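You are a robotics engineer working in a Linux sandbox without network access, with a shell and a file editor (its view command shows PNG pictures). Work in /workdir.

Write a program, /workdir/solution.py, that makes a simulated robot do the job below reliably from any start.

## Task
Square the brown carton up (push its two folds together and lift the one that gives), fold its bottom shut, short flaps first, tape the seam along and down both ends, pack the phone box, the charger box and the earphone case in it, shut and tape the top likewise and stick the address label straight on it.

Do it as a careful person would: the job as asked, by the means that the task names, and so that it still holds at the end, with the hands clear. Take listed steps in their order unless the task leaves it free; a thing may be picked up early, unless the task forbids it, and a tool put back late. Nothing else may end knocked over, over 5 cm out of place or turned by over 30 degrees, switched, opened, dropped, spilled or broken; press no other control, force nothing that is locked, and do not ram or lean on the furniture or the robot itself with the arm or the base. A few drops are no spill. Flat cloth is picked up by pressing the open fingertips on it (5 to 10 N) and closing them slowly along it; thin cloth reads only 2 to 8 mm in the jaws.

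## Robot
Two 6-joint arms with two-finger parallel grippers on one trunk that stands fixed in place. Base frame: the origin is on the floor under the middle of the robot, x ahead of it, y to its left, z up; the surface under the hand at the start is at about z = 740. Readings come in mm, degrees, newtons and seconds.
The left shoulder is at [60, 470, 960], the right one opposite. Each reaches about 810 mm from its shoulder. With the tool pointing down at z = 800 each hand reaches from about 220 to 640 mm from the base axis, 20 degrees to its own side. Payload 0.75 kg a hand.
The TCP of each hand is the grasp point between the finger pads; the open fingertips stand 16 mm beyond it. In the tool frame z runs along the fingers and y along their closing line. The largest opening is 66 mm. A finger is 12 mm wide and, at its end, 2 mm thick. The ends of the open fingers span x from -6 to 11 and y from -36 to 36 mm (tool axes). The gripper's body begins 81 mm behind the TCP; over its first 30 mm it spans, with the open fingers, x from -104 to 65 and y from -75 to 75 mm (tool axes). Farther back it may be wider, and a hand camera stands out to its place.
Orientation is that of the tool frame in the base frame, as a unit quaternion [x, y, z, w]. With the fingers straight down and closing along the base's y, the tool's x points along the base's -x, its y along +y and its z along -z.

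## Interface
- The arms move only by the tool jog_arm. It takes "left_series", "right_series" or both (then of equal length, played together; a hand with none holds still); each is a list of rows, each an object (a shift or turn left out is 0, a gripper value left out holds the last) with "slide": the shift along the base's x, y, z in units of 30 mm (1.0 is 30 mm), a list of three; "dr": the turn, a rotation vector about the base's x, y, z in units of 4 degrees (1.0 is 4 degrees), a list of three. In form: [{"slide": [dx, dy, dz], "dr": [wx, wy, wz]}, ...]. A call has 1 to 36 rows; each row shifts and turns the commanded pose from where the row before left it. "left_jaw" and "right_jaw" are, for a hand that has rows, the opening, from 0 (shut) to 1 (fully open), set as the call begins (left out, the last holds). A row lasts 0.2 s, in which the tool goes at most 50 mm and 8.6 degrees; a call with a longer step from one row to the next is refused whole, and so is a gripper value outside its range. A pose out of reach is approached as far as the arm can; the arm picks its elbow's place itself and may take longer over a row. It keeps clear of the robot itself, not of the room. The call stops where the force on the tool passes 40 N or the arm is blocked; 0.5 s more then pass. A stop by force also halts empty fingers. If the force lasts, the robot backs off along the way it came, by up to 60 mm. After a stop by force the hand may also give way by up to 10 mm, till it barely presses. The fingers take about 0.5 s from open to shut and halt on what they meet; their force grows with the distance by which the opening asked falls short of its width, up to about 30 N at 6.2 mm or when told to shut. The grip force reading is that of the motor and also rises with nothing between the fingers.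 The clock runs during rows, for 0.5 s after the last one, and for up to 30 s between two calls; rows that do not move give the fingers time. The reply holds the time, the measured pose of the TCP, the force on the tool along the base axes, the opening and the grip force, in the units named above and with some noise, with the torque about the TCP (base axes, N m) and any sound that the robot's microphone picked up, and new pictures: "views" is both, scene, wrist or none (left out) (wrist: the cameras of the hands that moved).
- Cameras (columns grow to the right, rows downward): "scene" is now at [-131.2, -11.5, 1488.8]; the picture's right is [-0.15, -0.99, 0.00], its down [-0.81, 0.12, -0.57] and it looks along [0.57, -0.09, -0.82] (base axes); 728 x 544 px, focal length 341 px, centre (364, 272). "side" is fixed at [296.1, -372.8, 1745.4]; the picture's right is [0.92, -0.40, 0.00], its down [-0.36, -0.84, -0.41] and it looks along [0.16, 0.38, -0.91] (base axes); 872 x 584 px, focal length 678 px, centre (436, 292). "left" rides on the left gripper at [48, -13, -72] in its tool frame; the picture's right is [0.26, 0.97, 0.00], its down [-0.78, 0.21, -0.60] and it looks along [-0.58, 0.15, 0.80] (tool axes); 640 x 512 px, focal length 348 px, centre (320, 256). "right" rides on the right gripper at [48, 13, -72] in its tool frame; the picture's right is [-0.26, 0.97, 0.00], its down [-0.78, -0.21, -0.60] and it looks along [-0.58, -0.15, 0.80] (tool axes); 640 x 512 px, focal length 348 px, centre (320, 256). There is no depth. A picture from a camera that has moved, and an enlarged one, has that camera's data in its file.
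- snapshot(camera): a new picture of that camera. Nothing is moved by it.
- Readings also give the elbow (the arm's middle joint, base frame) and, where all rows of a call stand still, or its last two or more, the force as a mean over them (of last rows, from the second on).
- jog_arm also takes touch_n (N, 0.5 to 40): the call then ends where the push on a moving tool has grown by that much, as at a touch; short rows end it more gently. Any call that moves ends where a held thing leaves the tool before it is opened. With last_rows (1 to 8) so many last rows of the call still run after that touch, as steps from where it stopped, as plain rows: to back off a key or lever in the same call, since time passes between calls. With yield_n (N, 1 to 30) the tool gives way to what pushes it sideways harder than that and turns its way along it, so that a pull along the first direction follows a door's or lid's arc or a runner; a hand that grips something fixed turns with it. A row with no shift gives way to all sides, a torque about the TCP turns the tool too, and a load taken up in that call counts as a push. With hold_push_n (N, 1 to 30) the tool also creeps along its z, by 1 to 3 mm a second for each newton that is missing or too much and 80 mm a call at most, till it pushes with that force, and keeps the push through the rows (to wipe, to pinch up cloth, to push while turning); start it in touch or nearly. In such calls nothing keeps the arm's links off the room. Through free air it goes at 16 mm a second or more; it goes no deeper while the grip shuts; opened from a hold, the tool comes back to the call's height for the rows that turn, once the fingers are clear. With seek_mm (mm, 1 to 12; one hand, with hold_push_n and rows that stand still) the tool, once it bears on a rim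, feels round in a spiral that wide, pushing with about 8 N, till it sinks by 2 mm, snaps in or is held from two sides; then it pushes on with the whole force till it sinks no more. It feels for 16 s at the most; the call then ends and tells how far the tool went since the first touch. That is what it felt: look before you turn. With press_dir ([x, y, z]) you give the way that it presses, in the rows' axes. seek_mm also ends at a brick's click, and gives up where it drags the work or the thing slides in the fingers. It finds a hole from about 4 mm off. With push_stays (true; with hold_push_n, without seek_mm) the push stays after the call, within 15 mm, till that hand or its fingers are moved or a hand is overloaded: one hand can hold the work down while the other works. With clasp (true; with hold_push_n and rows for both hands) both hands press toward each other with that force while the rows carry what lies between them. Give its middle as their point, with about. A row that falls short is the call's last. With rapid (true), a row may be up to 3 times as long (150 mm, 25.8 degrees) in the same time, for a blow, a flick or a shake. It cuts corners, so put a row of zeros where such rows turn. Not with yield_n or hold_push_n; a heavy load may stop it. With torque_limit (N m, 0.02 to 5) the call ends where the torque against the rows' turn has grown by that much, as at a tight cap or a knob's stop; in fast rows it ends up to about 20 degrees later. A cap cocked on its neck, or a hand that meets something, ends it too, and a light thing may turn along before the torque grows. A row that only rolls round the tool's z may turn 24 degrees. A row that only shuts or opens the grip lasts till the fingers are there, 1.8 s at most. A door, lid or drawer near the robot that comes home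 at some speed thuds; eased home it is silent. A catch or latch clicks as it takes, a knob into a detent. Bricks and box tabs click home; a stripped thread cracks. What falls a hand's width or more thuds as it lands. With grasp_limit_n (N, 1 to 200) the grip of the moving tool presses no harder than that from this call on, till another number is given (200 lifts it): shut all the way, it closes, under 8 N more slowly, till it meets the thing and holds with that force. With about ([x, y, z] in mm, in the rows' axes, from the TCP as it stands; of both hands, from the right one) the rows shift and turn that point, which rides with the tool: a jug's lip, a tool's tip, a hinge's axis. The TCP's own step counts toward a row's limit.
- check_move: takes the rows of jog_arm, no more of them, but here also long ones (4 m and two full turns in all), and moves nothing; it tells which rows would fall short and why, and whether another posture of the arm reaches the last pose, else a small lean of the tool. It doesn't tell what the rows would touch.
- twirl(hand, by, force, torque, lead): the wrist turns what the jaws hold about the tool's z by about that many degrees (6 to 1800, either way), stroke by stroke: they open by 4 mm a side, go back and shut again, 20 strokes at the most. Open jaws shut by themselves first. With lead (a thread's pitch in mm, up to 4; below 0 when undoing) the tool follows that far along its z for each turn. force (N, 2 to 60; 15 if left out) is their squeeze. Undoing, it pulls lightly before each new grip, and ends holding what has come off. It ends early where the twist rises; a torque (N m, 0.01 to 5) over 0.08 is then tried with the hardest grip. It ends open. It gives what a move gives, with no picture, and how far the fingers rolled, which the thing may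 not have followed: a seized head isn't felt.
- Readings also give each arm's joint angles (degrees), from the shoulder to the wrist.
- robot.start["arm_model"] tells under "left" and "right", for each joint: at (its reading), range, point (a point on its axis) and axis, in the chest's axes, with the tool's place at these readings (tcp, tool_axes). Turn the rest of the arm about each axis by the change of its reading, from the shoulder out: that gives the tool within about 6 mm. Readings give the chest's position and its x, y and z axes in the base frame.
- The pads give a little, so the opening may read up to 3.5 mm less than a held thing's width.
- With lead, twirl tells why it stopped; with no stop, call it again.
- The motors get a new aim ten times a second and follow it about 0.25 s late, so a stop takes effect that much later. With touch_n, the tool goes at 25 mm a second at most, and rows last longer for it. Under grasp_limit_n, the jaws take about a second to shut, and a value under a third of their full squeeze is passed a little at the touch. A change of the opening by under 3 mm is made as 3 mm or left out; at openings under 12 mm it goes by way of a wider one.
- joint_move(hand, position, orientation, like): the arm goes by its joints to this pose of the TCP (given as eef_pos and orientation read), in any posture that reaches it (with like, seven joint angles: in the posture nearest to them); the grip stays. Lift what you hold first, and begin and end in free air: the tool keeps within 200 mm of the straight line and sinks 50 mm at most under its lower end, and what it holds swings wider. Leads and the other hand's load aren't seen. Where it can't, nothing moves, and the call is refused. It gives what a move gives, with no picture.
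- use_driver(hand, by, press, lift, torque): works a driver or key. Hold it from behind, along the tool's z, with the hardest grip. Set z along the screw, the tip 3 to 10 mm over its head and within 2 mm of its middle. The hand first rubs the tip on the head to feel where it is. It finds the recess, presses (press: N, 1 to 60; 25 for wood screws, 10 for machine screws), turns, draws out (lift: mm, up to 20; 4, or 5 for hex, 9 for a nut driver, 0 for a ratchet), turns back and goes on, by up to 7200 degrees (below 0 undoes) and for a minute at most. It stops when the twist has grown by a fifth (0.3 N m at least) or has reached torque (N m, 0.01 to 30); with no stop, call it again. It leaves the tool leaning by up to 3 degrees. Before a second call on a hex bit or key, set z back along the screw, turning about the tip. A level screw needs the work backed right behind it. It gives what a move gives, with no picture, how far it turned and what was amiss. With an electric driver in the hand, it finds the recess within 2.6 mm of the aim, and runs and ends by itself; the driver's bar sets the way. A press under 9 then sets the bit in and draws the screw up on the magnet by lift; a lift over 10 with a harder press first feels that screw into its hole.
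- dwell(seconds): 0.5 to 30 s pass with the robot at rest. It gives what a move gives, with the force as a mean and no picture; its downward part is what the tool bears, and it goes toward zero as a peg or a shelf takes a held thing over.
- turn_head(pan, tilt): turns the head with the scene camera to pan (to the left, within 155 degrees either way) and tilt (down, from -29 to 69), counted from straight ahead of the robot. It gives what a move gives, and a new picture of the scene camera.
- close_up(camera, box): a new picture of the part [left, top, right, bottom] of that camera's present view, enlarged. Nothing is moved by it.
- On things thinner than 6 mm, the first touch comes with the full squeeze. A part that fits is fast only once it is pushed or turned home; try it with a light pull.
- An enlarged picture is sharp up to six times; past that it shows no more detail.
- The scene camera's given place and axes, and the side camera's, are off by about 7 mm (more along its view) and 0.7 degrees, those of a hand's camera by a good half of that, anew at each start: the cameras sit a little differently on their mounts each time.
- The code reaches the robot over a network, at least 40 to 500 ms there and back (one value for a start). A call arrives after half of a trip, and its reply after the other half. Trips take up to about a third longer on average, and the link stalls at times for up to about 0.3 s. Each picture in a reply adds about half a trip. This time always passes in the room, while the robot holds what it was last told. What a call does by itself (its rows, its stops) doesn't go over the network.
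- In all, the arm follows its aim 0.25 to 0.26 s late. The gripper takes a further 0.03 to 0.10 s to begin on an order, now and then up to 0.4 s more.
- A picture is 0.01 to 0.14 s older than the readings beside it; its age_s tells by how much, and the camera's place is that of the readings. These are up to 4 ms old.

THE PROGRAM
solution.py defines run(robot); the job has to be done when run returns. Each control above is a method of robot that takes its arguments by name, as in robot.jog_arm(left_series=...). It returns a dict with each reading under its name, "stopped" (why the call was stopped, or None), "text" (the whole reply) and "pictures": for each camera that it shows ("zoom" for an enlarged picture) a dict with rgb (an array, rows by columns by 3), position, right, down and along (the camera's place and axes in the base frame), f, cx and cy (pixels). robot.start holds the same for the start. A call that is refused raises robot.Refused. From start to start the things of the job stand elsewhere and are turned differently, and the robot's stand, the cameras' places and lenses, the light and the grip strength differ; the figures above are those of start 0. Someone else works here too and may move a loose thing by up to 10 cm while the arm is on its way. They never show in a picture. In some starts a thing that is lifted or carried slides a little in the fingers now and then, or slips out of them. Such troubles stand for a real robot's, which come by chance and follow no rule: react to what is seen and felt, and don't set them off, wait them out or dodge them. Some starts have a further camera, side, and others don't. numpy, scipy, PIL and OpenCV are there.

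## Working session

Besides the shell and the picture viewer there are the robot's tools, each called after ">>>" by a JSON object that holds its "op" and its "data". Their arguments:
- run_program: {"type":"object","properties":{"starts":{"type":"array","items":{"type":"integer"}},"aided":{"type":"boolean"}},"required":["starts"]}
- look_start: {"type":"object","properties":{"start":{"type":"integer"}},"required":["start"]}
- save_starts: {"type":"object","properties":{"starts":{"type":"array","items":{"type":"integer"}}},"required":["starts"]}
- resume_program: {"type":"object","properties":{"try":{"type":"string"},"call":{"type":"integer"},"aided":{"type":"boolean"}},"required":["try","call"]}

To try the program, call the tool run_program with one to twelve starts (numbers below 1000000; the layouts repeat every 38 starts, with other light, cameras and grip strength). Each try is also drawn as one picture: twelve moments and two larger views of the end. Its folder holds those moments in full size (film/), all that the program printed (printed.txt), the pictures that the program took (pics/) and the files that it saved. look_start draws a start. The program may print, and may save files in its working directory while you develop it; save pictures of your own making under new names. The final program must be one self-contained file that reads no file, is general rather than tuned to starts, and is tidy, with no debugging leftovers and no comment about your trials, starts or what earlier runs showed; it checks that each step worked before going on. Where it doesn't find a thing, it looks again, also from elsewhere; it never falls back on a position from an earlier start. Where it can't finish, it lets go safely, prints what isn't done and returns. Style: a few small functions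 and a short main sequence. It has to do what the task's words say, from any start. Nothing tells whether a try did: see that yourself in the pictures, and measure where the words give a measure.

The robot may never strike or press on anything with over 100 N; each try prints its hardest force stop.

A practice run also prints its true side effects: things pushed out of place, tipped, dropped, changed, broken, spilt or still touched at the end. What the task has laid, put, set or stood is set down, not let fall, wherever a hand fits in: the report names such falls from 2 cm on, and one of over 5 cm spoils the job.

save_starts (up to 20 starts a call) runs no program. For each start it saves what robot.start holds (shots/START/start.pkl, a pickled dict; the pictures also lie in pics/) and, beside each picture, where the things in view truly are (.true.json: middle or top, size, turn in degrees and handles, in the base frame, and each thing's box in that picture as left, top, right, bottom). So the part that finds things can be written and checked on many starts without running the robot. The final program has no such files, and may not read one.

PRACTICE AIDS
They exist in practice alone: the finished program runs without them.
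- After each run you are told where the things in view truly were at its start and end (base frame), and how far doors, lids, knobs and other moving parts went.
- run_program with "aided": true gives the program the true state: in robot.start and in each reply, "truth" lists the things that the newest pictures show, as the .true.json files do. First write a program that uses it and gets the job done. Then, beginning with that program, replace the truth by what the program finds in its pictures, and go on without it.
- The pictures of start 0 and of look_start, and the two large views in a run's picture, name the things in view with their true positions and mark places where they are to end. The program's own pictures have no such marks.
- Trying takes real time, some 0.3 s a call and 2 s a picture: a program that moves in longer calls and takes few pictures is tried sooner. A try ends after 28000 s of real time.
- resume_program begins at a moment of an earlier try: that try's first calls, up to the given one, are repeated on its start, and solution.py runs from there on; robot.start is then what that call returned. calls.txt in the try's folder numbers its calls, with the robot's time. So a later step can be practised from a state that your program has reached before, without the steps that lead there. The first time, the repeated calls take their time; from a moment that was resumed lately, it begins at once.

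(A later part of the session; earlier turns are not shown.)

```bash
cd /workdir && cat src/find.py src/square.py
```

```text
# ---------------------------------------------------------------- finding things by their edges

# Points on the edges of something, the ways these edges run, and the blocks (middle, axes, half sizes) that can hide them.
# A model makes such a shape from some values, the first of them x, y and yaw, and from the place of the eye.
Shape = namedtuple('Shape', 'points ways blocks')
# A model's values, and how well its edges then agree with the pictures.
Match = namedtuple('Match', 'values score')


@cache
def block_edges(size, spacing):
    points, ways = [], []
    for axis, length in enumerate(size):
        count = round(length / spacing)
        for corner in {(a * size[axis - 2] / 2, b * size[axis - 1] / 2) for a in (-1, 1) for b in (-1, 1)}:
            points += [np.roll((length * ((i + 0.5) / count - 0.5), *corner), axis) for i in range(count)]
            ways += count * [np.eye(3)[axis]]
    return np.array(points), np.array(ways)


def block(middle, size, axes=np.eye(3), spacing=8):
    points, ways = block_edges(size, spacing)
    return Shape(middle + points @ axes.T, ways @ axes.T, [(middle, axes, np.divide(size, 2))])


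def ring(middle, radius, count):
    return Shape(middle + compass(count) * radius, np.cross(Z, compass(count)), [])


def drum(middle, radius, width, eye, count):
    """The near face of a cylinder about z, the half of its far rim that shows, and its sides."""
    near, facing = Z * math.copysign(width / 2, eye[2] - middle[2]), turn(Z, yaw_of(eye - middle) - 90)
    rim = compass(count)[:count // 2] @ facing.T
    sides = [middle + facing[:, 0] * radius * side + near * part for side in (-1, 1) for part in np.linspace(-0.8, 0.8, 6)]
    return joined(ring(middle + near, radius, count), Shape(middle - near + rim * radius, np.cross(Z, rim), []), Shape(sides, 12 * [Z], []))


def pebble(middle, size, eye):
    """The outline of a block with well rounded edges."""
    reach = compass(90) @ frame(middle - eye, x=vec(1, 0.1, 0)).T * np.divide(size, 2)
    rim = np.cbrt(reach) / (np.abs(reach) ** (4 / 3)).sum(1, keepdims=True) ** 0.25 * np.divide(size, 2)
    run = np.cumsum(np.linalg.norm(rim - np.roll(rim, 1, axis=0), axis=1))
    points = np.array([np.interp(np.linspace(0, run[-1], 41), run, column, period=run[-1]) for column in rim.T]).T
    return Shape(middle + (points[1:] + points[:-1]) / 2, np.diff(points, axis=0), [])


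def joined(*shapes):
    return Shape(np.vstack([shape.points for shape in shapes]), np.vstack([shape.ways for shape in shapes]),
                 [solid for shape in shapes for solid in shape.blocks])


def placed(shape, p, R):
    return Shape(p + shape.points @ R.T, shape.ways @ R.T, [(p + R @ middle, R @ axes, half) for middle, axes, half in shape.blocks])


def on_table(make):
    """The model of a thing that stands on the table; make gives its shape from the eye's place and the further values."""
    def model(values, eye):
        p, R = vec(*values[:2], TABLE), turn(Z, values[2])
        return placed(make((eye - p) @ R, *values[3:]), p, R)
    return model


def in_sight(view, shape):
    """Which points of a shape none of its own blocks hides."""
    clear = np.ones(len(shape.points), bool)
    for middle, axes, half in shape.blocks:
        starts, ends = (shape.points - middle) @ axes, (view.p - middle) @ axes
        crossings = (np.multiply.outer((-1, 1), np.maximum(half - 0.3, 0))[:, None] - starts) / (ends - starts + 1e-9)
        enter, leave = crossings.min(0).max(1), crossings.max(0).min(1)
        clear &= (leave <= np.maximum(enter, 0)) | (enter > 1)
    return np.flatnonzero(clear)


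def agreement(views, model, values, tolerance, shifts=ZERO[None], most=1000):
    """How well the edges of a model, moved by each of the shifts, lie on those in the views."""
    total, count = 0.0, 0
    for view in views:
        shape = model(values, view.p)
        chosen = in_sight(view, shape)
        chosen = chosen[::1 + len(chosen) // most]
        near = view.nearness(tolerance * view.f / 100 / math.ceil(norm(shape.points.mean(0) - view.p) / 100))
        points = shape.points[chosen] + shifts[:, None]
        total += view.sample(near, *view.trace(points, shape.ways[chosen])).sum(1)
        count += 0.3 * len(chosen) + 0.7 * view.shows(points).sum(1)
    return total / count


def scan(views, model, guess, reach, swing, step, keep=1):
    """The best few places, within reach in x and y and swing in yaw of a guess, on a grid with this step in mm."""
    shifts = np.array([(x, y, 0) for x in steps(reach[0], step) for y in steps(reach[1], step)])
    radius = np.linalg.norm(model(guess, views[0].p).points[:, :2] - guess[:2], axis=1).max()
    moves = [np.pad(vec(0, 0, yaw), (0, len(guess) - 3)) for yaw in steps(swing, math.degrees(1.3 * step / radius))]
    scores = np.array([agreement(views, model, guess + move, step, shifts, 100 if len(shifts) > 200 else 300) for move in moves])
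    best = []
    for _ in range(keep):
        i, j = np.unravel_index(scores.argmax(), scores.shape)
        best.append(guess + moves[i] + np.pad(shifts[j], (0, len(guess) - 3)))
        scores[max(0, i - 2):i + 3, np.linalg.norm(shifts - shifts[j], axis=1) < 2.5 * step] = -1
    return best


def evidence(view, shape):
    """How much of a shape's edges a view bears out, less how much it does not; edges that coincide there count once."""
    chosen = np.intersect1d(in_sight(view, shape), np.flatnonzero(view.shows(shape.points)))
    scale = view.f / norm(shape.points.mean(0) - view.p)
    pixels, ways = map(np.float32, view.trace(shape.points[chosen], shape.ways[chosen]))
    along, across = (axes @ pixels.T - (axes * pixels).sum(1)[:, None] for axes in (ways, ways[:, ::-1] * np.float32((1, -1))))
    overlap = np.exp(-np.minimum((along ** 2 / 64 + across ** 2 / 16) / scale ** 2 + 4 - 4 * (ways @ ways.T) ** 2, 20)).sum(1)
    return ((view.sample(view.nearness(4 * scale), pixels, ways) - 0.27) / overlap).sum()


def tune(views, model, values, index, options):
    """The values with one of them changed to the option that suits the views best; in doubt, it stays about as it is."""
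    def merit(option):
        return sum(evidence(view, model(option, view.p)) for view in views) + 2 * math.exp(-((option - values)[index] / 14) ** 2)

    return max((np.where(np.arange(len(values)) == index, option, values) for option in options), key=merit)


def steps(reach, step):
    return np.linspace(-reach, reach, 2 * math.ceil(reach / step) + 1)


def refine(views, model, values, spread, reaches=(4, 2.5, 1.5)):
    """Draws the edges of a model onto the nearest clear ones, within these reaches in mm."""
    for reach in reaches:
        pulls = []
        for view in views:
            shape = model(values, view.p)
            chosen = in_sight(view, shape)
            scale = view.f / norm(shape.points.mean(0) - view.p)
            pixels, ways = view.trace(shape.points[chosen], shape.ways[chosen])
            normals, offsets = ways[:, ::-1] * (-1, 1), steps(max(2, 1.5 * reach * scale), 0.5)
            clarity = view.sample(view.nearness(1), pixels + normals * offsets[:, None, None], ways)
            nearest = (clarity * np.exp(-(offsets[:, None] / offsets[-1]) ** 2)).argmax(0)
            weights = np.maximum(clarity[nearest, np.arange(len(chosen))], 0) * min(1, 1 / scale)
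            pulls.append((view, chosen, pixels + normals * offsets[nearest, None], normals * weights[:, None]))

        def residuals(values):
            return np.concatenate([((view.pixels(model(values, view.p).points[chosen]) - goals) * normals).sum(1)
                                   for view, chosen, goals, normals in pulls])

        values = fit(residuals, values, spread, (reach / 2, reach / 4))[0]
    return Match(values, np.mean([agreement(views, model, values, tolerance) for tolerance in (2, 5)]))


def locate(views, model, guesses, reach, swing, step=6, keep=2, spread=vec(10, 10, 5)):
    """The best match of a model within reach and swing of some guesses."""
    found = [values for guess in guesses for values in scan(views, model, guess, reach, swing, step, keep)]
    found = [scan(views, model, values, (step, step), min(swing, 5), 3)[0] for values in found]
    return max((refine(views, model, values, spread) for values in found), key=lambda match: match.score)


def plan_of(view, tint, x, y, height=0.0):
    """A weighted sum of log red, green and blue, on a level grid."""
    points = np.dstack(np.meshgrid(x, y, [TABLE + height], indexing='ij'))
    shade = np.log(view.rgb + np.float32(12)) @ np.float32(tint)
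    return cv2.remap(shade, np.float32(view.pixels(points)), None, cv2.INTER_LINEAR, None, cv2.BORDER_REPLICATE)


def contrasts(view, kind, middle, reach):
    """The places within reach of a middle, and by how much the colour of this kind of thing stands out at each."""
    x, y = (middle[i] + steps(reach[i] + 60, 4) for i in (0, 1))
    plan = plan_of(view, kind.tint, x, y, kind.height)
    contrast = cv2.GaussianBlur(plan, (0, 0), kind.radius / 8) - cv2.GaussianBlur(plan, (0, 0), kind.radius / 3)
    return np.dstack(np.meshgrid(x, y, indexing='ij'))[12:-12, 12:-12], contrast[12:-12, 12:-12]


def search(views, kind, guess, reach, swing):
    """The best match in outline and colour of a kind of thing, among the places that either points to."""
    def match_near(place):
        values, score = locate(views, kind.model, [vec(*place[:2], guess[2])], (45, 45), swing, 5)
        return Match(values, score * np.clip(max(contrasts(view, kind, values, (8, 8))[1].max() for view in views) / 0.12, 0, 1))

    places, contrast = contrasts(views[0], kind, guess, reach)
    peaks = contrast >= cv2.dilate(contrast, np.ones((15, 15)))
    places = [*places[peaks][np.argsort(-contrast[peaks])[:3]], *scan(views, kind.model, guess, reach, swing, 8, 3)]
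    return max(map(match_near, places), key=lambda match: match.score)


# ---------------------------------------------------------------- what the things look like

LONG, SHORT, WALL, FLAP, CARD = 220.0, 150.0, 96.0, 76.0, 3.3      # inner sizes of the carton, and its thickness
SIZES = {'phone box': (140, 58, 34), 'charger box': (75, 50, 34), 'earphone case': (58, 46, 24), 'label': (114, 76, 75)}
# The gun's frame: the origin in the roller, x from the handle to the roller, y to the blade's side.
GUN_HANDLE, GUN_HUB, GUN_HEIGHT = vec(-235, 32.6, 0), vec(-105.2, 59.7, 0), 29.0
UPRIGHT, SHUT = (0, 0, 0, 0), (90, 90, 90, 90)


def tube(skew, upper=UPRIGHT, lower=UPRIGHT):
    """The carton about its middle, skew degrees off square, with its flaps folded in by these angles from side x on."""
    a, b, parts = X * LONG / 2, level(90 + skew) * SHORT / 2, []
    for side, (middle, half) in enumerate(((a, b), (b, -a), (-a, -b), (-b, a))):
        along, outward, length, hinge = unit(half), cross(unit(half), Z), (SHORT, LONG)[side % 2], WALL / 2 - (3.7, 0)[side % 2]
        middle = middle + outward * CARD / 2
        parts.append(block(middle, (length, CARD, 2 * hinge), np.c_[along, outward, Z], 10))
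        for up, angle in ((Z, upper[side]), (-Z, lower[side])):
            way = up * cos(angle) - outward * sin(angle)
            parts.append(block(middle + up * hinge + way * FLAP / 2, (length - 5, CARD, FLAP), np.c_[along, cross(way, along), way], 10))
    return joined(*parts)


@lru_cache
def lying_tube(opening):
    """The carton on a long wall, its left fold toward x, with the middle of its upper wall over the origin."""
    return placed(tube(90 - opening), vec(SHORT / 2 * cos(opening), 0, CARD + SHORT / 2 * sin(opening)), np.c_[X, Z, -Y])


def gun_shape(eye):
    face = ring(GUN_HUB + 24 * Z, 38, 36) if eye[2] > 0 else block(vec(-100, 43, -27), (160, 58, 0), spacing=12)
    return joined(drum(GUN_HUB, 54, 48, eye, 48), face, drum(ZERO, 12, 52, eye, 16), block(GUN_HANDLE + 5 * X, (125, 22, 26), spacing=6))


def lying_gun(point, x, y, yaw, upturned=0):
    """The pose of the gun on the table, with this point of it at x, y."""
    R = turn(Z, yaw) @ (turn(X, 180) @ turn(Y, 4) if round(upturned) else np.eye(3))
    return Pose(vec(x, y, TABLE + GUN_HEIGHT) - at_height(R @ point, (R @ GUN_HUB)[2]), R)


def gun_at(pose, eye):
    return placed(gun_shape((eye - pose.p) @ pose.R), pose.p, pose.R)


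# A model, and the thing's most telling patch: weights of log red, green and blue that mark it, its height and its radius.
Kind = namedtuple('Kind', 'model tint height radius')
KINDS = {
    'phone box': Kind(on_table(lambda eye: block(17 * Z, SIZES['phone box'], spacing=6)), (-0.2, 0.4, 0.6), 28, 45),
    'charger box': Kind(on_table(lambda eye: block(17 * Z, SIZES['charger box'], spacing=4)), (1, -0.5, -0.3), 12, 28),
    'earphone case': Kind(on_table(lambda eye: pebble(12 * Z, (59, 46.5, 26), eye)), (-0.7, 1, -0.3), 14, 24),
    'label': Kind(on_table(lambda eye: block(75 * Z, (114, 76, 0), spacing=5)), (0.3, 0.3, 0.4), 75, 38),
    'tape gun': Kind(lambda values, eye: gun_at(lying_gun(GUN_HUB, *values), eye), (-1, 0, 1), 54, 30),
}
HANDLE = Kind(on_table(lambda eye: block(25 * Z, (125, 22, 26), spacing=5)), (-1, 0, 1), 30, 16)
LYING = on_table(lambda eye, opening=2: lying_tube(opening))
BOTTOM_UP = on_table(lambda eye, skew, *flaps: placed(tube(skew, flaps), Z * (FLAP + WALL / 2), np.eye(3)))
TOP_UP = on_table(lambda eye, skew, *flaps: placed(tube(skew, flaps, SHUT), Z * (CARD / 2 + WALL / 2), np.eye(3)))


def bare_wood(view):
    """The x at which the table begins, and the y at which the mat does."""
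    x, y = np.arange(200, 400, 4), np.arange(130, 330, 4)
    edge = x[np.diff(np.percentile(plan_of(view, (1, 0, -1), x, np.arange(-400, 150, 8)), 35, axis=1)).argmax()] + 14
    return edge, y[np.diff(np.median(plan_of(view, (-1, 0, 1), edge + np.arange(20, 260, 6), y), axis=0)).argmax()] + 2
# ---------------------------------------------------------------- squaring up

SEAM = level(137)       # how the seam runs while the carton is worked on
FLAT = 10               # up to this opening the carton counts as flat


def work_spot(scene):
    """Where the carton stands, within reach of both hands, while its bottom is shut."""
    return vec(max(372, scene.edge + 68), -106, TABLE)


def packing_spot(scene):
    x = work_spot(scene)[0]
    return vec(x, -SHOULDER[1] - math.sqrt(638 ** 2 - (x - SHOULDER[0]) ** 2), TABLE)


def flat_goal(scene):
    """Where the flat carton is squared up: on the table, and with room for a hand between it and the tape gun."""
    return vec(max(375, scene.edge + 70), max(-190, (scene.gun.p + scene.gun.R @ GUN_HANDLE)[1] + 340), TABLE)


def ramp(x, *points):
    """Piecewise linear in x, through points given as x, y, x, y, ..."""
    return float(np.interp(x, points[::2], points[1::2]))


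def in_step(moments):
    """A list of {arm: pose} as {arm: list of poses}."""
    return {arm: [moment[arm] for moment in moments] for arm in moments[0]}


def drag_paths(arm, stops):
    """The paths of a hand's fingertips on those points of the flat carton that it reaches at all stops."""
    paths = []
    for length, width in product(np.linspace(-160, 160, 9), np.linspace(-100, 100, 5)):
        points = [centre + along * length + cross(along, Z) * width + 12 * Z for centre, along in stops]
        home = arm.homeward(points[0])
        options = ([Pose(p, leaning(home, lean, x=home)) for p in points] for lean in (12, 25, 34, 41, 47))
        paths += islice((path for path in options if all(pose.p[0] > 290 and arm.reaches(pose) for pose in path)), 1)
    return paths


def plan_drag(rig, flat, goal):
    """Paths for both hands that take the flat carton as far toward its goal as they can; else one for the right hand."""
    def merit(paths):
        points = np.array([[pose.p for pose in path] for path in paths])
        apart = points[0] - points[-1]
        return min(norm(apart[0]), 300) - norm(points[:, 0].mean(0) - flat.centre) - 1000 * (apart[:, 1].min() < 170)

    swing = wrap(90 - yaw_of(flat.along))
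    for arms, part in product((rig.arms, [rig.right]), (1, 0.7, 0.5, 0.3)):
        stops = [(flat.centre + (goal - flat.centre) * s, turn(Z, swing * s) @ flat.along) for s in np.linspace(0, part, 6)]
        best = max(product(*(drag_paths(arm, stops) for arm in arms)), key=merit, default=None)
        if best and (len(arms) == 1 or merit(best) > 0):
            return dict(zip(arms, best))
    raise Trouble('the flat carton is out of reach')


def drag_flat(rig, paths, press):
    """Slides the flat carton along under the fingertips."""
    rig.swing({arm: arm.raised(path[0], 100) for arm, path in paths.items()}, jaws={arm: 0 for arm in paths})
    rig.reach({arm: shifted(path[0], 12 * Z) for arm, path in paths.items()})
    rig.move({arm: shifted(path[0], ZERO, -press * Z) for arm, path in paths.items()}, speed=8)
    rig.move({arm: [shifted(b, ZERO, 1.6 * (b.p - a.p) / max(norm(b.p - a.p), 4) - press * Z) for a, b in zip(path, path[1:])]
              for arm, path in paths.items()}, speed=12)
    rig.move({arm: [path[-1], arm.raised(path[-1], 100)] for arm, path in paths.items()})


def at_folds(rig, corner, along, angle=0.0, tilt=0.0, force=0.0, out=0.0, up=0.0):
    """Both hands at the folds of the tube that is open by angle and stands on its lower corner, tilted."""
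    left = corner + LONG * (along * cos(tilt) + Z * sin(tilt))
    right = corner + SHORT * (Z * sin(angle - tilt) - along * cos(angle - tilt))
    push = force * unit(left - right)
    lean_left, lean_right = ramp(left[2] - TABLE, 5, 29, 45, 48), ramp(angle, 7, 28, 40, 40)
    return {rig.left: Pose(left + along * out + Z * up, leaning(along, lean_left, x=cross(Z, along)), -push * min(1, tilt / 4)),
            rig.right: Pose(right - along * (out + 5) + Z * (up + 3), leaning(-along, lean_right, x=-along), push)}


def squeeze_open(rig, tube):
    """Pushes the folds together, lifting the right one, until the tube is bent well past square."""
    def hands(*state, **offsets):
        return {arm: shifted(pose, errors[arm], pose.force) for arm, pose in at_folds(rig, corner, along, *state, **offsets).items()}

    (left, right), (corner, along, opening) = rig.arms, tube
    start, errors = opening if opening > FLAT else 0, dict.fromkeys(rig.arms, ZERO)
    rig.swing(hands(start, out=13, up=90), jaws={left: 0, right: 30})
    rig.reach(hands(start, out=13, up=40))
    rig.move(hands(start, out=13, up=9), speed=15)
    if start:
        rig.feel({left: -Z})
        errors = {left: left.pose.p - hands()[left].p, right: 13 * along}
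        rig.move({right: hands(start, 0, 3)[right]}, speed=5)
    else:
        rig.feel({left: -Z, right: -Z})
        hover = Pose(right.pose.p + 0.5 * Z, right.target.R)
        rig.move({right: [hover, shifted(hover, along * ((left.pose.p - hover.p) @ along - LONG - SHORT + 8))]}, speed=6)
        rig.move({right: Pose(right.pose.p, hover.R, 10 * along)}, speed=4)
        errors = {arm: arm.pose.p - pose.p for arm, pose in hands().items()}
        for angle, force in ((3, 13), (7, 14), (7, 26), (15, 15)):
            rig.move({right: hands(angle, 0, force)[right]}, speed=5)
    rig.move(in_step([hands(angle, ramp(angle, max(15, start), 0, 125, 35), ramp(angle, 30, 11, 60, 5))
                      for angle in (22, 30, 50, 70, 90, 110, 128) if angle > start]), speed=8)
    rig.wait(60)
    rig.move(in_step([hands(120, 22, 2), hands(108, 11), hands(92, 4), hands(85, 2, out=5)]), speed=8)
    rig.move(hands(90, out=40, up=40), speed=12)
    rig.move({arm: shifted(arm.target, vec(0, 50 * arm.side, 150)) for arm in rig.arms})


def stand_on_top_flaps(rig, tube, spot):
    """Takes the lying tube by its upper bottom flap and stands it bottom up."""
    hand, along, away = rig.right, tube.along, cross(tube.along, Z)
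    pinch = roof_of(tube) - away * (WALL / 2 + FLAP - 34)
    height = WALL + 2 * FLAP - 34

    def pitched(degrees):
        return frame(away * cos(degrees) - Z * sin(degrees), x=-along)

    R = pitched(28)
    before = Pose(pinch - 75 * R[:, 2], R)
    rig.swing({hand: shifted(before, 60 * Z)}, jaws={hand: 66})
    rig.reach({hand: before})
    rig.move({hand: Pose(pinch - 8 * Z, R)}, speed=15)
    rig.move({hand: Pose(pinch + 8 * Z, R)}, jaws={hand: 0}, speed=4, rest=2)
    hanging = vec(392, -110, TABLE + height + 30)
    rig.move({hand: [Pose(pinch + (hanging - pinch) * s + Z * 50 * sin(180 * s), pitched(28 + 62 * s))
                     for s in np.linspace(0.1, 1, 10)]}, speed=15)
    start, swing = hanging - away * SHORT / 2, wrap(yaw_of(-SEAM) - yaw_of(along))
    path = [Pose(start + (at_height(spot, start[2]) - start) * s + turn(Z, swing * s) @ away * (SHORT + CARD) / 2,
                 turn(Z, swing * s) @ pitched(90)) for s in np.linspace(0.1, 1, 10)]
    rig.reach({hand: path})
    rig.move({hand: shifted(path[-1], -32 * Z, -Z)}, speed=6)
    rig.grip(hand, 40)
    rig.move({hand: shifted(path[-1], 60 * Z)}, speed=15)
    return Box(at_height(spot, TABLE + FLAP + WALL), SEAM, -6)


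def line_flat_up(rig):
    """Brings the flat carton to where it is squared up."""
    goal = flat_goal(rig.scene)
    for press in (5, 7, 9, 11, 11, 11, 11):
        flat = rig.scene.carton
        if norm(flat.centre - goal) < 14 and abs(wrap(yaw_of(flat.along) - 90)) < 5:
            return
        drag_flat(rig, plan_drag(rig, flat, goal), press)
        find_flat(rig)
    raise Trouble('the flat carton does not slide')


def square_up(rig):
    scene = rig.scene
    for _ in range(4):
        if scene.box or scene.tube.opening > 75:
            break
        for _ in range(2 if scene.tube.opening < FLAT else 0):
            clear_the_way(rig)
            line_flat_up(rig)
        squeeze_open(rig, scene.tube)
        find_tube(rig)
    else:
        raise Trouble('the carton does not open')
    if not scene.box:
        box = stand_on_top_flaps(rig, scene.tube, work_spot(scene))
        scene.carton = with_spread_flaps(box.top, box.along)
        find_box(rig, box, 60, 25)
```

```bash
cd /workdir && cat src/goods.py src/flaps.py
```

```text
# ---------------------------------------------------------------- goods

FLOOR, OVER_FLAPS, GOOD_WEIGHT = TABLE + 7, TABLE + 220, 1.0
# Where each good goes in the carton: how far along the seam, how far beyond it, and at what height it comes to rest.
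STOWAGE = {'phone box': (-26, 34, FLOOR), 'charger box': (-18, -37, FLOOR), 'earphone case': (-5, 30, FLOOR + 34)}
HUES = {'phone box': 0.045, 'charger box': 0.145, 'earphone case': 0.09}     # by how much each stands out from the card at least
# A hand with its fingers either side of a good, tipped by lean toward the good's length and by slant about it.
Grip = namedtuple('Grip', 'arm good lean slant', defaults=(0,))


def gap(thing, others):
    """The least room on the table between a thing, which may be at many places, and others."""
    rooms = []
    for other in others:
        axes = np.array([way for along in (thing.along, other.along) for way in (along, cross(Z, along))])
        extents = np.abs(axes @ axes.T) @ vec(*thing.size[:2], *other.size[:2]) / 2
        rooms.append((np.abs((thing.centre - other.centre) @ axes.T) - extents).max(-1))
    return np.min(rooms, axis=0)


def aspects(good):
    """A good as it lies for a hand that comes from either end, or from either side if the jaws span its length."""
    length, width, height = good.size
    turned = Thing(good.centre, cross(Z, good.along), (width, length, height))
    return [aspect._replace(along=aspect.along * way) for aspect in [good, turned][:1 + (length < 60)] for way in (1, -1)]


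def pose_for(grip):
    good, lean = grip.good, grip.lean
    height = max(6 + lean / 8 + abs(grip.slant) / 2, good.size[2] - 18)
    return Pose(at_height(good.centre, TABLE + height), turn(good.along, grip.slant) @ leaning(good.along, lean, x=good.along))


def usable(grip, others):
    low = pose_for(grip)
    poses, opening = (low, shifted(low, 50 * Z)), min(66, grip.good.size[1] + 16)
    return all(map(grip.arm.reaches, poses)) and all(grip.arm.clearance(pose, others, opening) > 3 for pose in poses)


def grips_on(rig, good, others, leans=(20, 28, 10, 38, 45), slants=(0, 10, -10, 16, -16)):
    """The ways to grip a good where it lies, the handiest first, except those that have missed."""
    options = (Grip(arm, aspect, lean, slant) for slant in slants if good.size[1] < 55 or not slant
               for lean in leans for aspect in aspects(good) for arm in rig.arms if aspect.along @ arm.homeward(good.centre) > -0.4)
    return (grip for grip in options if usable(grip, others) and not any(row_count(pose_for(grip), miss, 8, 6) == 1 for miss in rig.scene.misses))


def as_seen(grip, good):
    """The same grip on a good that lies a little otherwise."""
    return grip._replace(good=max(aspects(good), key=lambda aspect: aspect.along @ grip.good.along))


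def take(rig, name, grip):
    """Grips a good and gives the grip it is held with; None if that did not work out."""
    arm, width = grip.arm, grip.good.size[1]
    rig.retire(rig.arms[arm is rig.left])
    rig.swing({arm: arm.raised(shifted(pose_for(grip), 45 * grip.good.along), 100)}, jaws={arm: width + 16})
    for height in (50, 25):
        if not confirm(rig, arm, name, *rig.scene.goods[name][:2]):
            break
        grip = as_seen(grip, rig.scene.goods[name])
        rig.reach({arm: shifted(pose_for(grip), height * Z)}, speed=15)
    else:
        pose = pose_for(grip)
        rig.move({arm: shifted(pose, 7 * Z)}, speed=6)
        if arm.lag()[2] > -7:
            rig.move({arm: pose}, speed=6)
            rig.grip(arm, 0, grasp_limit_n=18)
            if abs(arm.width + 1.5 - width) < 6:
                del rig.scene.goods[name]
                arm.hold(arm.pose, GOOD_WEIGHT, [(pose.R.T @ grip.good.along * way * grip.good.size[0] / 3, 25) for way in (-1, 1)])
                return grip
            rig.grip(arm, 66, grasp_limit_n=200)
        rig.scene.misses.append(pose)
    rig.move({arm: arm.raised(arm.target, 70)})
    return None


def put_down(rig, name, grip):
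    arm, pose = grip.arm, pose_for(grip)
    rig.move({arm: arm.raised(arm.target, 50)})
    rig.swing({arm: arm.raised(pose, 100)})
    rig.reach({arm: shifted(pose, 25 * Z)})
    rig.move({arm: shifted(pose, -2 * Z)}, speed=8)
    arm.release()
    rig.grip(arm, grip.good.size[1] + 14, grasp_limit_n=200)
    rig.scene.goods[name] = grip.good
    rig.move({arm: [shifted(pose, 50 * Z), arm.raised(pose, 120)]})


def lies_in_carton(rig, name):
    """Looks into the open carton for the hue of a good."""
    def stands_out(view):
        places, contrast = contrasts(view, kind._replace(tint=kind.tint - np.mean(kind.tint)), box.top, (110, 110))
        inside = np.all(np.abs((places - box.top[:2]) @ np.c_[box.along, cross(Z, box.along)][:2]) < (85, 52), axis=-1); inlook(rig,name,view,contrast[inside].max())
        return contrast[inside].max()

    box, kind = rig.scene.box, KINDS[name]
    return any(stands_out(views[-1]) > HUES[name] for views in views_of(rig, box.top - 40 * Z, 180))


def stow(rig, name, grip):
    """Lowers the held good into the carton, with the hand slanted so that it fits between the flaps."""
    def pose(part, height):
        slant = -0.43 * aside * part
        p = at_height(box.top, height + source.p[2] - TABLE + width / 2 * abs(sin(slant)))
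        return Pose(p + t * ramp(part, 0.3, -15, 1, along) + cross(t, Z) * aside * part, turn(t, slant) @ leaning(t, 28, x=t))

    arm, source, width = grip.arm, pose_for(grip), grip.good.size[1]
    rig.move({arm: arm.raised(source, OVER_FLAPS - source.p[2])})
    box = find_box(rig, rig.scene.box)
    t, (along, aside, floor) = box.along, STOWAGE[name]
    inside = [pose(0.3, box.top[2] + 20), pose(0.5, box.top[2] - 16), pose(1, max(floor + 10, FLOOR + 46)), pose(1, floor - 2)]
    above = arm.raised(inside[0], OVER_FLAPS - inside[0].p[2])
    rig.swing({arm: above})
    rig.reach({arm: inside[0]}, speed=15); psee(rig,'0',name,box,arm)
    rig.move({arm: inside[1:]}, speed=8); psee(rig,'in',name,box,arm)
    arm.release()
    rig.grip(arm, width + 8, grasp_limit_n=200)
    rig.move({arm: inside[-2::-1] + [above]}, speed=12); psee(rig,'out',name,box,arm)


def with_spread_flaps(centre, along):
    return Thing(at_height(centre, TABLE), along, (LONG + 10, SHORT + 80, WALL + FLAP + 4))


def zones_in_use(scene):
    """Where the carton and the hands will be before the goods are packed."""
    flat, goal = scene.carton, flat_goal(scene)
    sweep = [Thing(flat.centre + (goal - flat.centre) * s, turn(Z, wrap(90 - yaw_of(flat.along)) * s) @ flat.along, flat.size)
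             for s in np.linspace(0.2, 1, 5)]
    return sweep + [Thing(goal, Y, (400, 260)), Thing(goal + 215 * Y, Y, (90, 50)), Thing(work_spot(scene) + 15 * SEAM, SEAM, (290, 190))]


class Clearing:
    """Plans how to shift the goods out of the carton's way, to places from which they can be packed."""

    def __init__(self, rig, scene):
        self.rig, self.scene = rig, scene
        self.in_use, self.box = zones_in_use(scene), with_spread_flaps(packing_spot(scene), SEAM)
        self.spots = np.array([(x, y, TABLE) for x in scene.edge + np.arange(30, 350, 10) for y in np.arange(-400, scene.mat, 10)
                               if norm((x, -abs(y)) - SHOULDER[:2]) < 610])
        self.bounds = [Thing(vec(scene.edge - 500, 0, TABLE), X, (1000, 4000)), Thing(vec(0, scene.mat + 520, TABLE), X, (4000, 1000))]

    def packable(self, name, goods, leans=(28, 20, 38)):
        later = [goods[other] for other in list(STOWAGE)[list(STOWAGE).index(name) + 1:]]
        return any(grips_on(self.rig, goods[name], later + self.scene.feeder + [self.box], leans, (0,)))

    def untidiness(self, goods):
        return sum(2 if gap(good, self.in_use) < -2 else not self.packable(name, goods) for name, good in goods.items())

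    def shifts(self, name, goods):
        """Grips to take a good with and to put it down with: at the nearest free place, the foremost and the hindmost."""
        good, others = goods[name], [goods[other] for other in goods if other != name] + self.scene.feeder
        sources = list(islice(grips_on(self.rig, good, others + [self.scene.carton]), 8))
        places = []
        for along in (good.along, X, Y, level(45), level(135)):
            anywhere = Thing(self.spots, along, good.size)
            free = (gap(anywhere, self.in_use + self.bounds + [self.scene.carton]) > 7) & (gap(anywhere, others) > 15)
            places += [Thing(spot, along, good.size) for spot in self.spots[free]]
        for order in (lambda p: norm(p - good.centre), lambda p: p[0] - p[1] / 4, lambda p: -p[0] - p[1]):
            options = ((source, Grip(source.arm, aspect, source.lean), place)
                       for place in sorted(places if sources else [], key=lambda place: order(place.centre))
                       if self.packable(name, {**goods, name: place}, (28, 20))
                       for source in sources for aspect in aspects(place) if aspect.size == source.good.size)
            yield from islice((option for option in options if usable(option[1], others + [self.scene.carton])), 1)

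    def plan(self):
        """The fewest shifts, as (name, grip to take, grip to put down), that leave the goods as tidy as can be."""
        trials = [([], self.scene.goods)]
        best, least = [], math.inf
        for moves, goods in trials:
            untidiness = self.untidiness(goods)
            if untidiness < least:
                best, least = moves, untidiness
            if not least:
                break
            for name in [name for name in goods if all(name != move[0] for move in moves)]:
                trials += [(moves + [(name, source, goal)], {**goods, name: place}) for source, goal, place in self.shifts(name, goods)]
        return best


def fetch(rig, name, grip, deliver):
    """Picks a good up and delivers it; after trouble it is set down where it was. Gives the place where to look for it."""
    arm = grip.arm
    try:
        if grip := take(rig, name, grip):
            rig.move({arm: shifted(arm.target, 50 * Z)}, speed=15)
            deliver(grip)
    except Dropped:
        rig.move({arm: arm.raised(arm.target, max(0, OVER_FLAPS - arm.target.p[2]))}, jaws={arm: 50}, grasp_limit_n=200)
    except Trouble:
        if arm.load:
            rig.move({arm: arm.raised(arm.target, 80)})
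            put_down(rig, name, grip)
        raise
    return arm.pose.p


def clear_the_way(rig):
    for _ in range(8):
        moves = Clearing(rig, rig.scene).plan()
        if not moves:
            break
        name, source, goal = moves[0]
        find(rig, name, fetch(rig, name, source, lambda grip: put_down(rig, name, goal)))


def pack_good(rig, name):
    scene = rig.scene
    place = scene.goods[name].centre if name in scene.goods else None
    for _ in range(6):
        if name not in scene.goods and lies_in_carton(rig, name):
            return
        spread_long_flaps(rig)
        find(rig, name, place)
        others = [good for other, good in scene.goods.items() if other != name] + scene.feeder + [scene.carton]
        grip = next(grips_on(rig, scene.goods[name], others, (28, 20, 38)), None)
        if not grip:
            raise Trouble(f'the {name} is out of reach')
        place = fetch(rig, name, grip, lambda grip: stow(rig, name, grip))
        find_box(rig, scene.box)
    raise Trouble(f'the {name} cannot be picked up')
# ---------------------------------------------------------------- flaps

SPREAD = -30    # how the long flaps stand while the carton is packed


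def hinge_of(box, side):
    """The middle of the hinge of the flap on one side (degrees from the seam), and the way that its wall faces."""
    square, skewed = turn(Z, side) @ box.along, turn(Z, side + box.skew) @ box.along
    if side % 180:
        return box.top + skewed * (SHORT + CARD) / 2, square
    return box.top + square * (LONG + CARD) / 2 - 4 * Z, skewed


def with_flaps(box, angle, *sides):
    return box._replace(flaps=tuple(angle if 90 * i in sides else flap for i, flap in enumerate(box.flaps)))


def moved_to(box, spot, part=1.0):
    """The carton this part of the way to a spot, and to having its seam run as it should."""
    return box._replace(top=box.top + at_height(spot - box.top, 0) * part,
                        along=turn(Z, wrap(yaw_of(SEAM) - yaw_of(box.along)) * part) @ box.along)


def pinching(box, side, angle, radius, shift, R):
    """A hand round a flap that is folded in by angle; it is shifted along the hinge, and lies as R at the upright flap."""
    hinge, outward = hinge_of(box, side)
    tilt = turn(cross(outward, Z), angle)
    return Pose(hinge + shift + tilt @ Z * radius, tilt @ R)


def on_flap(box, side, angle, radius, R, gap=0.0, moment=0.0):
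    """Fingertips on the outside of a flap that is folded in by angle, bearing on it with this moment."""
    hinge, outward = hinge_of(box, side)
    normal = Z * sin(angle) + outward * cos(angle)
    clear = CARD / 2 + 6 * abs(R[:, 0] @ normal) + gap
    return Pose(hinge + (Z * cos(angle) - outward * sin(angle)) * radius + normal * clear, R, -normal * moment / radius)


def flap_grip(rig, box, side, angle, radius=44):
    """A hand round the flap on one side, as {arm: pose}."""
    arm, way, shift, lean = (rig.left, 0, 72, 38) if side % 180 else (rig.right, 90 + box.skew, -33, 25)
    toward = turn(Z, way) @ box.along
    return {arm: pinching(box, side, angle, radius, toward * shift, leaning(toward, lean, x=toward))}


def bend_flap(rig, box, goal, side, bend):
    """Pinches a flap, draws the carton to its goal, bends the flap in and lets it spring back.

    A fresh crease is so stiff that a push would only skew or shift the carton.
    """
    start = box.flaps[side // 90]
    (arm, above), = flap_grip(rig, box, side, start, 115).items()
    rig.swing({arm: above}, jaws={arm: 60})
    rig.reach(flap_grip(rig, box, side, start), speed=15)
    rig.grip(arm, 0)
    rig.move(in_step([flap_grip(rig, goal, side, angle) for angle in np.linspace(start, bend, 5)]), speed=12, rest=3); flaps(rig,'bent',arm.width)
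    rig.move(flap_grip(rig, goal, side, bend / 2), speed=15)
    rig.grip(arm, 30)
    rig.move(in_step([flap_grip(rig, goal, side, bend / 2, 100), flap_grip(rig, goal, side, 15, 125)]))


def break_creases(rig, spot, *sides):
    """Bends these flaps in till they stay a little that way, and brings the carton to its spot."""
    for side in sides:
        for _ in range(3):
            box, bend = rig.scene.box, 50 if side % 180 else 58
            if box.flaps[side // 90] > 13:
                break
            bend_flap(rig, box, moved_to(box, spot), side, bend)
            find_box(rig, with_flaps(moved_to(box, spot), bend / 2, side))
        else:
            raise Trouble('a flap does not bend')


def on_short_flap(box, arm, angle, radius, twist=0.0, **bearing):
    R = leaning(box.along * arm.side, ramp(angle, 60, 19 + 5 * arm.side, 135, 14, 160, 4), x=turn(Z, twist) @ box.along)
    return on_flap(box._replace(skew=0), 90 - 90 * arm.side, angle, radius, R, **bearing)


def push_short_flaps(rig, box, depths):
    """Folds both short flaps in at once with open fingers, then creases them to these angles, so that they stay down."""
    def hands(angle, radius, **bearing):
        return {arm: on_short_flap(box, arm, min(angle, depth), radius, **bearing) for arm, depth in zip(rig.arms, depths)}

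    def creasing(angle, **bearing):
        return hands(angle, 32, twist=-28, **bearing)       # twisted, the hands fit between the long flaps

    rig.swing({arm: arm.raised(pose, 45) for arm, pose in hands(0, 55, gap=15).items()}, jaws={rig.left: 66, rig.right: 66})
    rig.reach(hands(0, 55, gap=15))
    rig.move(in_step([hands(angle, 55, moment=3.2 * (angle - 15)) for angle in (15, 40, 65, 90)]), speed=12, rest=2); flaps(rig,'level')
    rig.move(in_step([hands(65, 55), hands(40, 55, gap=6)]), speed=15)
    rig.reach(creasing(40, gap=6), jaws={rig.left: 0, rig.right: 0}, rest=2)
    rig.move(in_step([creasing(angle, moment=min(3.2 * (angle - 40), 200)) for angle in (65, 90, 115, 135, max(depths))]), speed=12); flaps(rig,'deep')
    rig.wait(25)
    rig.move(in_step([creasing(135), creasing(110), creasing(70), creasing(45, gap=30)]), speed=15)


def fold_short_flaps(rig, spot, rests):
    """A crease springs back to six tenths of its deepest bend; the short flaps must rest low, or the long ones jam on them."""
    def lacking():
        return np.subtract(rests, rig.scene.box.flaps[::2])

    depths = np.divide(rests, 0.6) + 8
    for _ in range(4):
        if lacking().max() < 0:
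            break
        break_creases(rig, spot, 0, 180)
        push_short_flaps(rig, rig.scene.box, depths)
        find_box(rig, with_flaps(rig.scene.box._replace(skew=0), 92, 0, 180))
        depths = depths + np.clip(lacking() / 0.6 + 4, -10, 10)
    if lacking().max() > 4:
        raise Trouble('the short flaps do not stay down')


def on_long_flap(box, arm, angle, gap=0.0, moment=0.0):
    """Shut fingers on the long flap of this hand."""
    toward = unit(cross(box.along, Z) + box.along) * arm.side
    radius = ramp(angle, 30, 52, 54, 63, 70, 63, 90, 54)
    return on_flap(box, 180 + 90 * arm.side, angle, radius, leaning(toward, 55, x=toward), gap, moment)


def push_long_flaps(rig, *arms):
    """Folds in the long flaps of these hands against the spring of their creases, and leaves the hands pressing on them."""
    box = rig.scene.box
    rests = {arm: box.flaps[2 + arm.side] for arm in arms}

    def hands(angle, gap=0.0):
        return {arm: on_long_flap(box, arm, angle, gap, np.clip(10 * (angle - rest), 0, 320)) for arm, rest in rests.items()}

    start = min(rests.values())
    rig.swing(hands(start - 25, 35), jaws={arm: 0 for arm in arms})
    rig.reach(hands(start - 15, 10)); flaps(rig,'before')
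    for angles in np.array_split(np.linspace(start, 90, 10)[1:], 3): rig.move(in_step([hands(angle) for angle in angles]), speed=12); flaps(rig,angles[-1])
    rig.move({arm: arm.target._replace(force=-11 * Z) for arm in arms}, rest=2); flaps(rig,'pressed')
    if max(abs(arm.lag()[2]) for arm in arms) > 14:
        raise Trouble('a long flap does not go down under the fingers')
    rig.wait(10)


def across_seam(box):
    """The left hand's open fingers on both long flaps."""
    return Pose(box.top + box.along * 58 + 6 * Z, leaning(box.along, 45, x=box.along))


def press_on(rig, pose, opening):
    """Takes the left hand off where it is, and holds the flaps down with it at this pose."""
    left = rig.left
    rig.move({left: [shifted(left.target, ZERO), shifted(left.target, 30 * Z)]}, speed=15)
    rig.swing({left: shifted(pose, 75 * Z)}, jaws={left: opening})
    rig.reach({left: shifted(pose, 60 * Z)})
    rig.move({left: [shifted(pose, ZERO, -4 * Z), shifted(pose, ZERO, -14 * Z)]}, speed=10)


def hold_shut(rig):
    """Lets the left hand take both long flaps over, which frees the right one."""
    (left, right), box = rig.arms, find_box(rig, rig.scene.box._replace(flaps=SHUT))
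    if left.busy:
        rig.move({left: [on_long_flap(box, left, angle, gap) for angle, gap in ((70, 0), (50, 5), (55, 25))]}, speed=15)
    press_on(rig, across_seam(box), 66); flaps(rig,'across')
    if right.busy:
        rig.move({right: [on_long_flap(box, right, 90), on_long_flap(box, right, 70, 70)]})
    if min(find_box(rig, box._replace(flaps=SHUT)).flaps[1::2]) < 76:
        raise Trouble('the long flaps do not shut')


def fold_bottom(rig):
    spot = work_spot(rig.scene)
    fold_short_flaps(rig, spot, (91, 91))
    break_creases(rig, spot, 270, 90)
    push_long_flaps(rig, *rig.arms)


def on_end_wall(box, height, force=0.0):
    """The right hand's shut fingers across the end wall's edge, where their tips hold the short flap down."""
    near = cross(Z, box.along)
    toward = unit(0.4 * near - box.along)
    return Pose(hinge_of(box, 180)[0] + box.along * 26 + near * 22 + Z * (height - 4), leaning(toward, 52, x=toward), -force * Z)


def fold_top(rig):
    """The long flaps go in one by one: the goods leave the right short flap too high for them unless it is held down."""
    left, right = rig.arms
    fold_short_flaps(rig, work_spot(rig.scene), (91, 73))
    box = rig.scene.box
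    rig.swing({right: on_end_wall(box, 70)}, jaws={right: 0})
    rig.reach({right: on_end_wall(box, 30)})
    rig.move({right: [on_end_wall(box, 0, 3), on_end_wall(box, 0, 12)]}, speed=10); flaps(rig,'held')
    break_creases(rig, box.top, 270)
    push_long_flaps(rig, left)
    rig.move({right: [on_end_wall(box, 0), on_end_wall(box, 90)]})
    find_box(rig, with_flaps(rig.scene.box, 90, 270))
    push_long_flaps(rig, right)


def spread_long_flaps(rig):
    """Draws the open carton to where it is packed and bends both long flaps out, to make room for a hand."""
    def pose(arm, where, angle=None, radius=44):
        toward, angle = where.along * arm.side, where.flaps[2 + arm.side] if angle is None else angle
        return pinching(where, 180 + 90 * arm.side, angle, radius, toward * 25, leaning(toward, 25, x=where.along))

    spot = packing_spot(rig.scene)
    for _ in range(3):
        box, goal = rig.scene.box, moved_to(rig.scene.box, spot)
        if max(box.flaps[1::2]) < -15 and norm(box.top - goal.top) < 20 and box.along @ SEAM > cos(8):
            return
        for arm, where in ((rig.right, box), (rig.left, goal)):
            rig.swing({arm: pose(arm, where, radius=115)}, jaws={arm: 60})
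            rig.reach({arm: pose(arm, where)}, speed=15)
            rig.grip(arm, 0)
            rig.reach({arm: [pose(arm, moved_to(where, spot, part)) for part in np.linspace(0.1, 1, 10)]}, speed=12); flaps(rig,'drawn')
        rig.move({arm: [pose(arm, goal, angle) for angle in np.linspace(box.flaps[2 + arm.side], -62, 6)] for arm in rig.arms}, speed=12, rest=10); flaps(rig,'bent')
        rig.move({arm: pose(arm, goal, SPREAD) for arm in rig.arms}, speed=15)
        rig.move({arm: arm.target for arm in rig.arms}, jaws={arm: 30 for arm in rig.arms}, rest=3)
        rig.move({arm: [pose(arm, goal, SPREAD, 100), pose(arm, goal, -15, 135)] for arm in rig.arms})
        find_box(rig, with_flaps(goal, SPREAD, 90, 270))
    raise Trouble('the long flaps do not stay spread')
```

```bash
cd /workdir && cat src/flip.py src/label.py
```

```text
# ---------------------------------------------------------------- turning over

FORK = 44.0     # the opening with which a hand takes an upright edge of the carton


def turn_over(rig):
    """Takes the carton by two opposite upright edges, rolls it over their diagonal and sets it down again."""
    box = rig.scene.box
    far = cross(box.along, Z)
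    corner, bisector = box.along * (LONG / 2 + CARD) + far * (SHORT / 2 + CARD), unit(box.along + far)
    start, high, end = box.top[2] - 58, TABLE + 225, TABLE + 60

    def hands(height, part, force=0.0, out=0.0):
        R, pitch = turn(corner, -180 * part), ramp(part, 0, 28, 1, -35)
        return {arm: Pose(at_height(box.top, height) + R @ (corner - bisector * (FORK / 2 - out)) * arm.side,
                          R @ frame(-unit(corner) * arm.side * cos(pitch) - Z * sin(pitch), x=Z), -R @ unit(corner) * arm.side * force)
                for arm in rig.arms}

    rig.swing(hands(start + 40, 0, out=60), jaws={arm: FORK for arm in rig.arms})
    rig.reach(hands(start, 0, out=15)); rig.show('near')
    rig.move(in_step([hands(start, 0), hands(start, 0, 7)]), speed=6, rest=2); fsee(rig,'clasp')
    rig.move(in_step([hands(high, part, 7) for part in np.linspace(0, 1, 13)] + [hands(end + 20, 1, 7)]), speed=12); fsee(rig,'low')
    rig.move(hands(end - 4, 1, 7), speed=6); fsee(rig,'down')
    rig.move(in_step([hands(end, 1), hands(end + 5, 1, out=45), hands(end + 120, 1, out=70)]), speed=12); fsee(rig,'free')
    box = Box(at_height(box.top, TABLE + CARD / 2 + WALL), turn(corner, 180) @ box.along)
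    rig.scene.note_box(box)
    find_box(rig, box, 40, 16)
# ---------------------------------------------------------------- label

PINCHED = SIZES['label'][0] / 2 - 14        # how far from its middle the fingertips take the label
# The left hand on the label's free end: which way up it is, how far it is swung round in the label's plane, and its slope.
Pinch = namedtuple('Pinch', 'roll swing slope')


def on_label(pinch, point, along, slope):
    """The fingertips at a point of the label, whose end they hold bent up by slope."""
    across = cross(Z, along)
    return Pose(point, turn(across, slope) @ turn(Z, pinch.swing) @ frame(along, x=across * pinch.roll))


def peeling(pinch, label):
    """The left hand's poses before the label's free end, round it, and having drawn the label off."""
    at = on_label(pinch, label.centre + Z * label.size[2] - label.along * PINCHED, label.along, pinch.slope)
    return shifted(at, -26 * label.along), at, shifted(at, -30 * label.along + 40 * Z), shifted(at, -35 * label.along + 120 * Z)


def label_place(box):
    return box.top + Z * CARD / 2 + cross(Z, box.along) * 28


def laying(pinch, box, height=0.0, back=0.0):
    slope = math.degrees(math.asin(min(0.7, 0.42 / cos(pinch.swing))))
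    return on_label(pinch, label_place(box) + box.along * (PINCHED + back) + Z * height, -box.along, slope)


def choose_pinch(rig):
    """The flattest way to take the label that keeps the hand off the carton and serves to lay it, too."""
    hand, scene = rig.left, rig.scene
    options = map(Pinch._make, product((1, -1), range(-60, 31, 10), range(20, 61, 5)))
    for pinch in sorted(options, key=lambda pinch: pinch.slope + 0.4 * abs(pinch.swing)):
        poses = peeling(pinch, scene.label)
        if (all(map(hand.reaches, (*poses, laying(pinch, scene.box), laying(pinch, scene.box, 100, 60))))
                and min(hand.clearance(pose, [scene.carton], 36) for pose in poses) > 12):
            return pinch
    raise Trouble('the label is out of reach')


def take_label(rig):
    hand = rig.left
    for _ in range(4):
        label, pinch = rig.scene.label, choose_pinch(rig); 'DRY' in globals() or print(pinch)
        rig.swing({hand: hand.raised(peeling(pinch, label)[0], 80)}, jaws={hand: 50})
        if confirm(rig, hand, 'label', label.centre, label.along):
            before, at, *off = peeling(pinch, rig.scene.label)
            rig.reach({hand: before}, jaws={hand: 36})
            rig.reach({hand: at}, speed=10); lsee(rig,'at')
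            rig.grip(hand, 0)
            rig.move({hand: off[0]}, speed=6); lsee(rig,'pull')
            rig.move({hand: off[1]}, speed=10); lsee(rig,'off')
            return pinch
        find(rig, 'label', label.centre)
    raise Trouble('the label cannot be picked up')


def dab(rig, box, places):
    """Presses the label on with the right hand's fingertips, at these places along it."""
    def pose(along, height=0.0, force=0.0):
        return Pose(label_place(box) + box.along * along + Z * (height + 2), leaning(-box.along, 25, x=-box.along), -force * Z)

    for along in places:
        if norm(rig.right.target.p - pose(along).p) > 60:
            rig.swing({rig.right: pose(along, 60)}, jaws={rig.right: 36})
        rig.reach({rig.right: pose(along, 12)}, speed=15)
        rig.move({rig.right: [pose(along, 0, 2), pose(along, 0, 7), pose(along, 0, 7), pose(along), pose(along, 12)]}, speed=8)


def lay_label(rig, pinch):
    """Lets the label's hanging end down on the carton, and presses it on from there."""
    left, box = rig.left, rig.scene.box
    rig.swing({left: laying(pinch, box, 110)})
    rig.reach({left: laying(pinch, box, 75)}); lsee(rig,'over')
    rig.move({left: [laying(pinch, box, *stop) for stop in ((50, 10), (30, 4), (10, 1))]}, speed=8); lsee(rig,'10')
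    dab(rig, box, (-49, -35, -21, -7)); lsee(rig,'dabbed')
    rig.move({left: laying(pinch, box, 16, 1)}, jaws={left: 14}, rest=3)
    rig.move({left: laying(pinch, box, 18, 45)}, speed=6); lsee(rig,'out')
    rig.move({left: laying(pinch, box, 100, 60)})
    dab(rig, box, (7, 21, 35, 49)); lsee(rig,'done')


def label_on(rig, box):
    """Looks whether the label lies straight on the carton."""
    def model(values, eye):
        return block(vec(*values[:2], box.top[2] + CARD / 2), (*SIZES['label'][:2], 0), turn(Z, values[2]), 5)

    guess = vec(*label_place(box)[:2], yaw_of(box.along))
    values = make_sure(rig, 'label', box.top, 160, lambda views: locate(views, model, [guess], (30, 30), 25, 4)); pr('label',values-guess)
    return abs(wrap(values[2] - guess[2])) < 6


def stick_label(rig):
    find(rig, 'label', rig.scene.label.centre)
    lay_label(rig, take_label(rig))
    if not label_on(rig, find_box(rig, rig.scene.box)):
        raise Trouble('the label is not straight')
```

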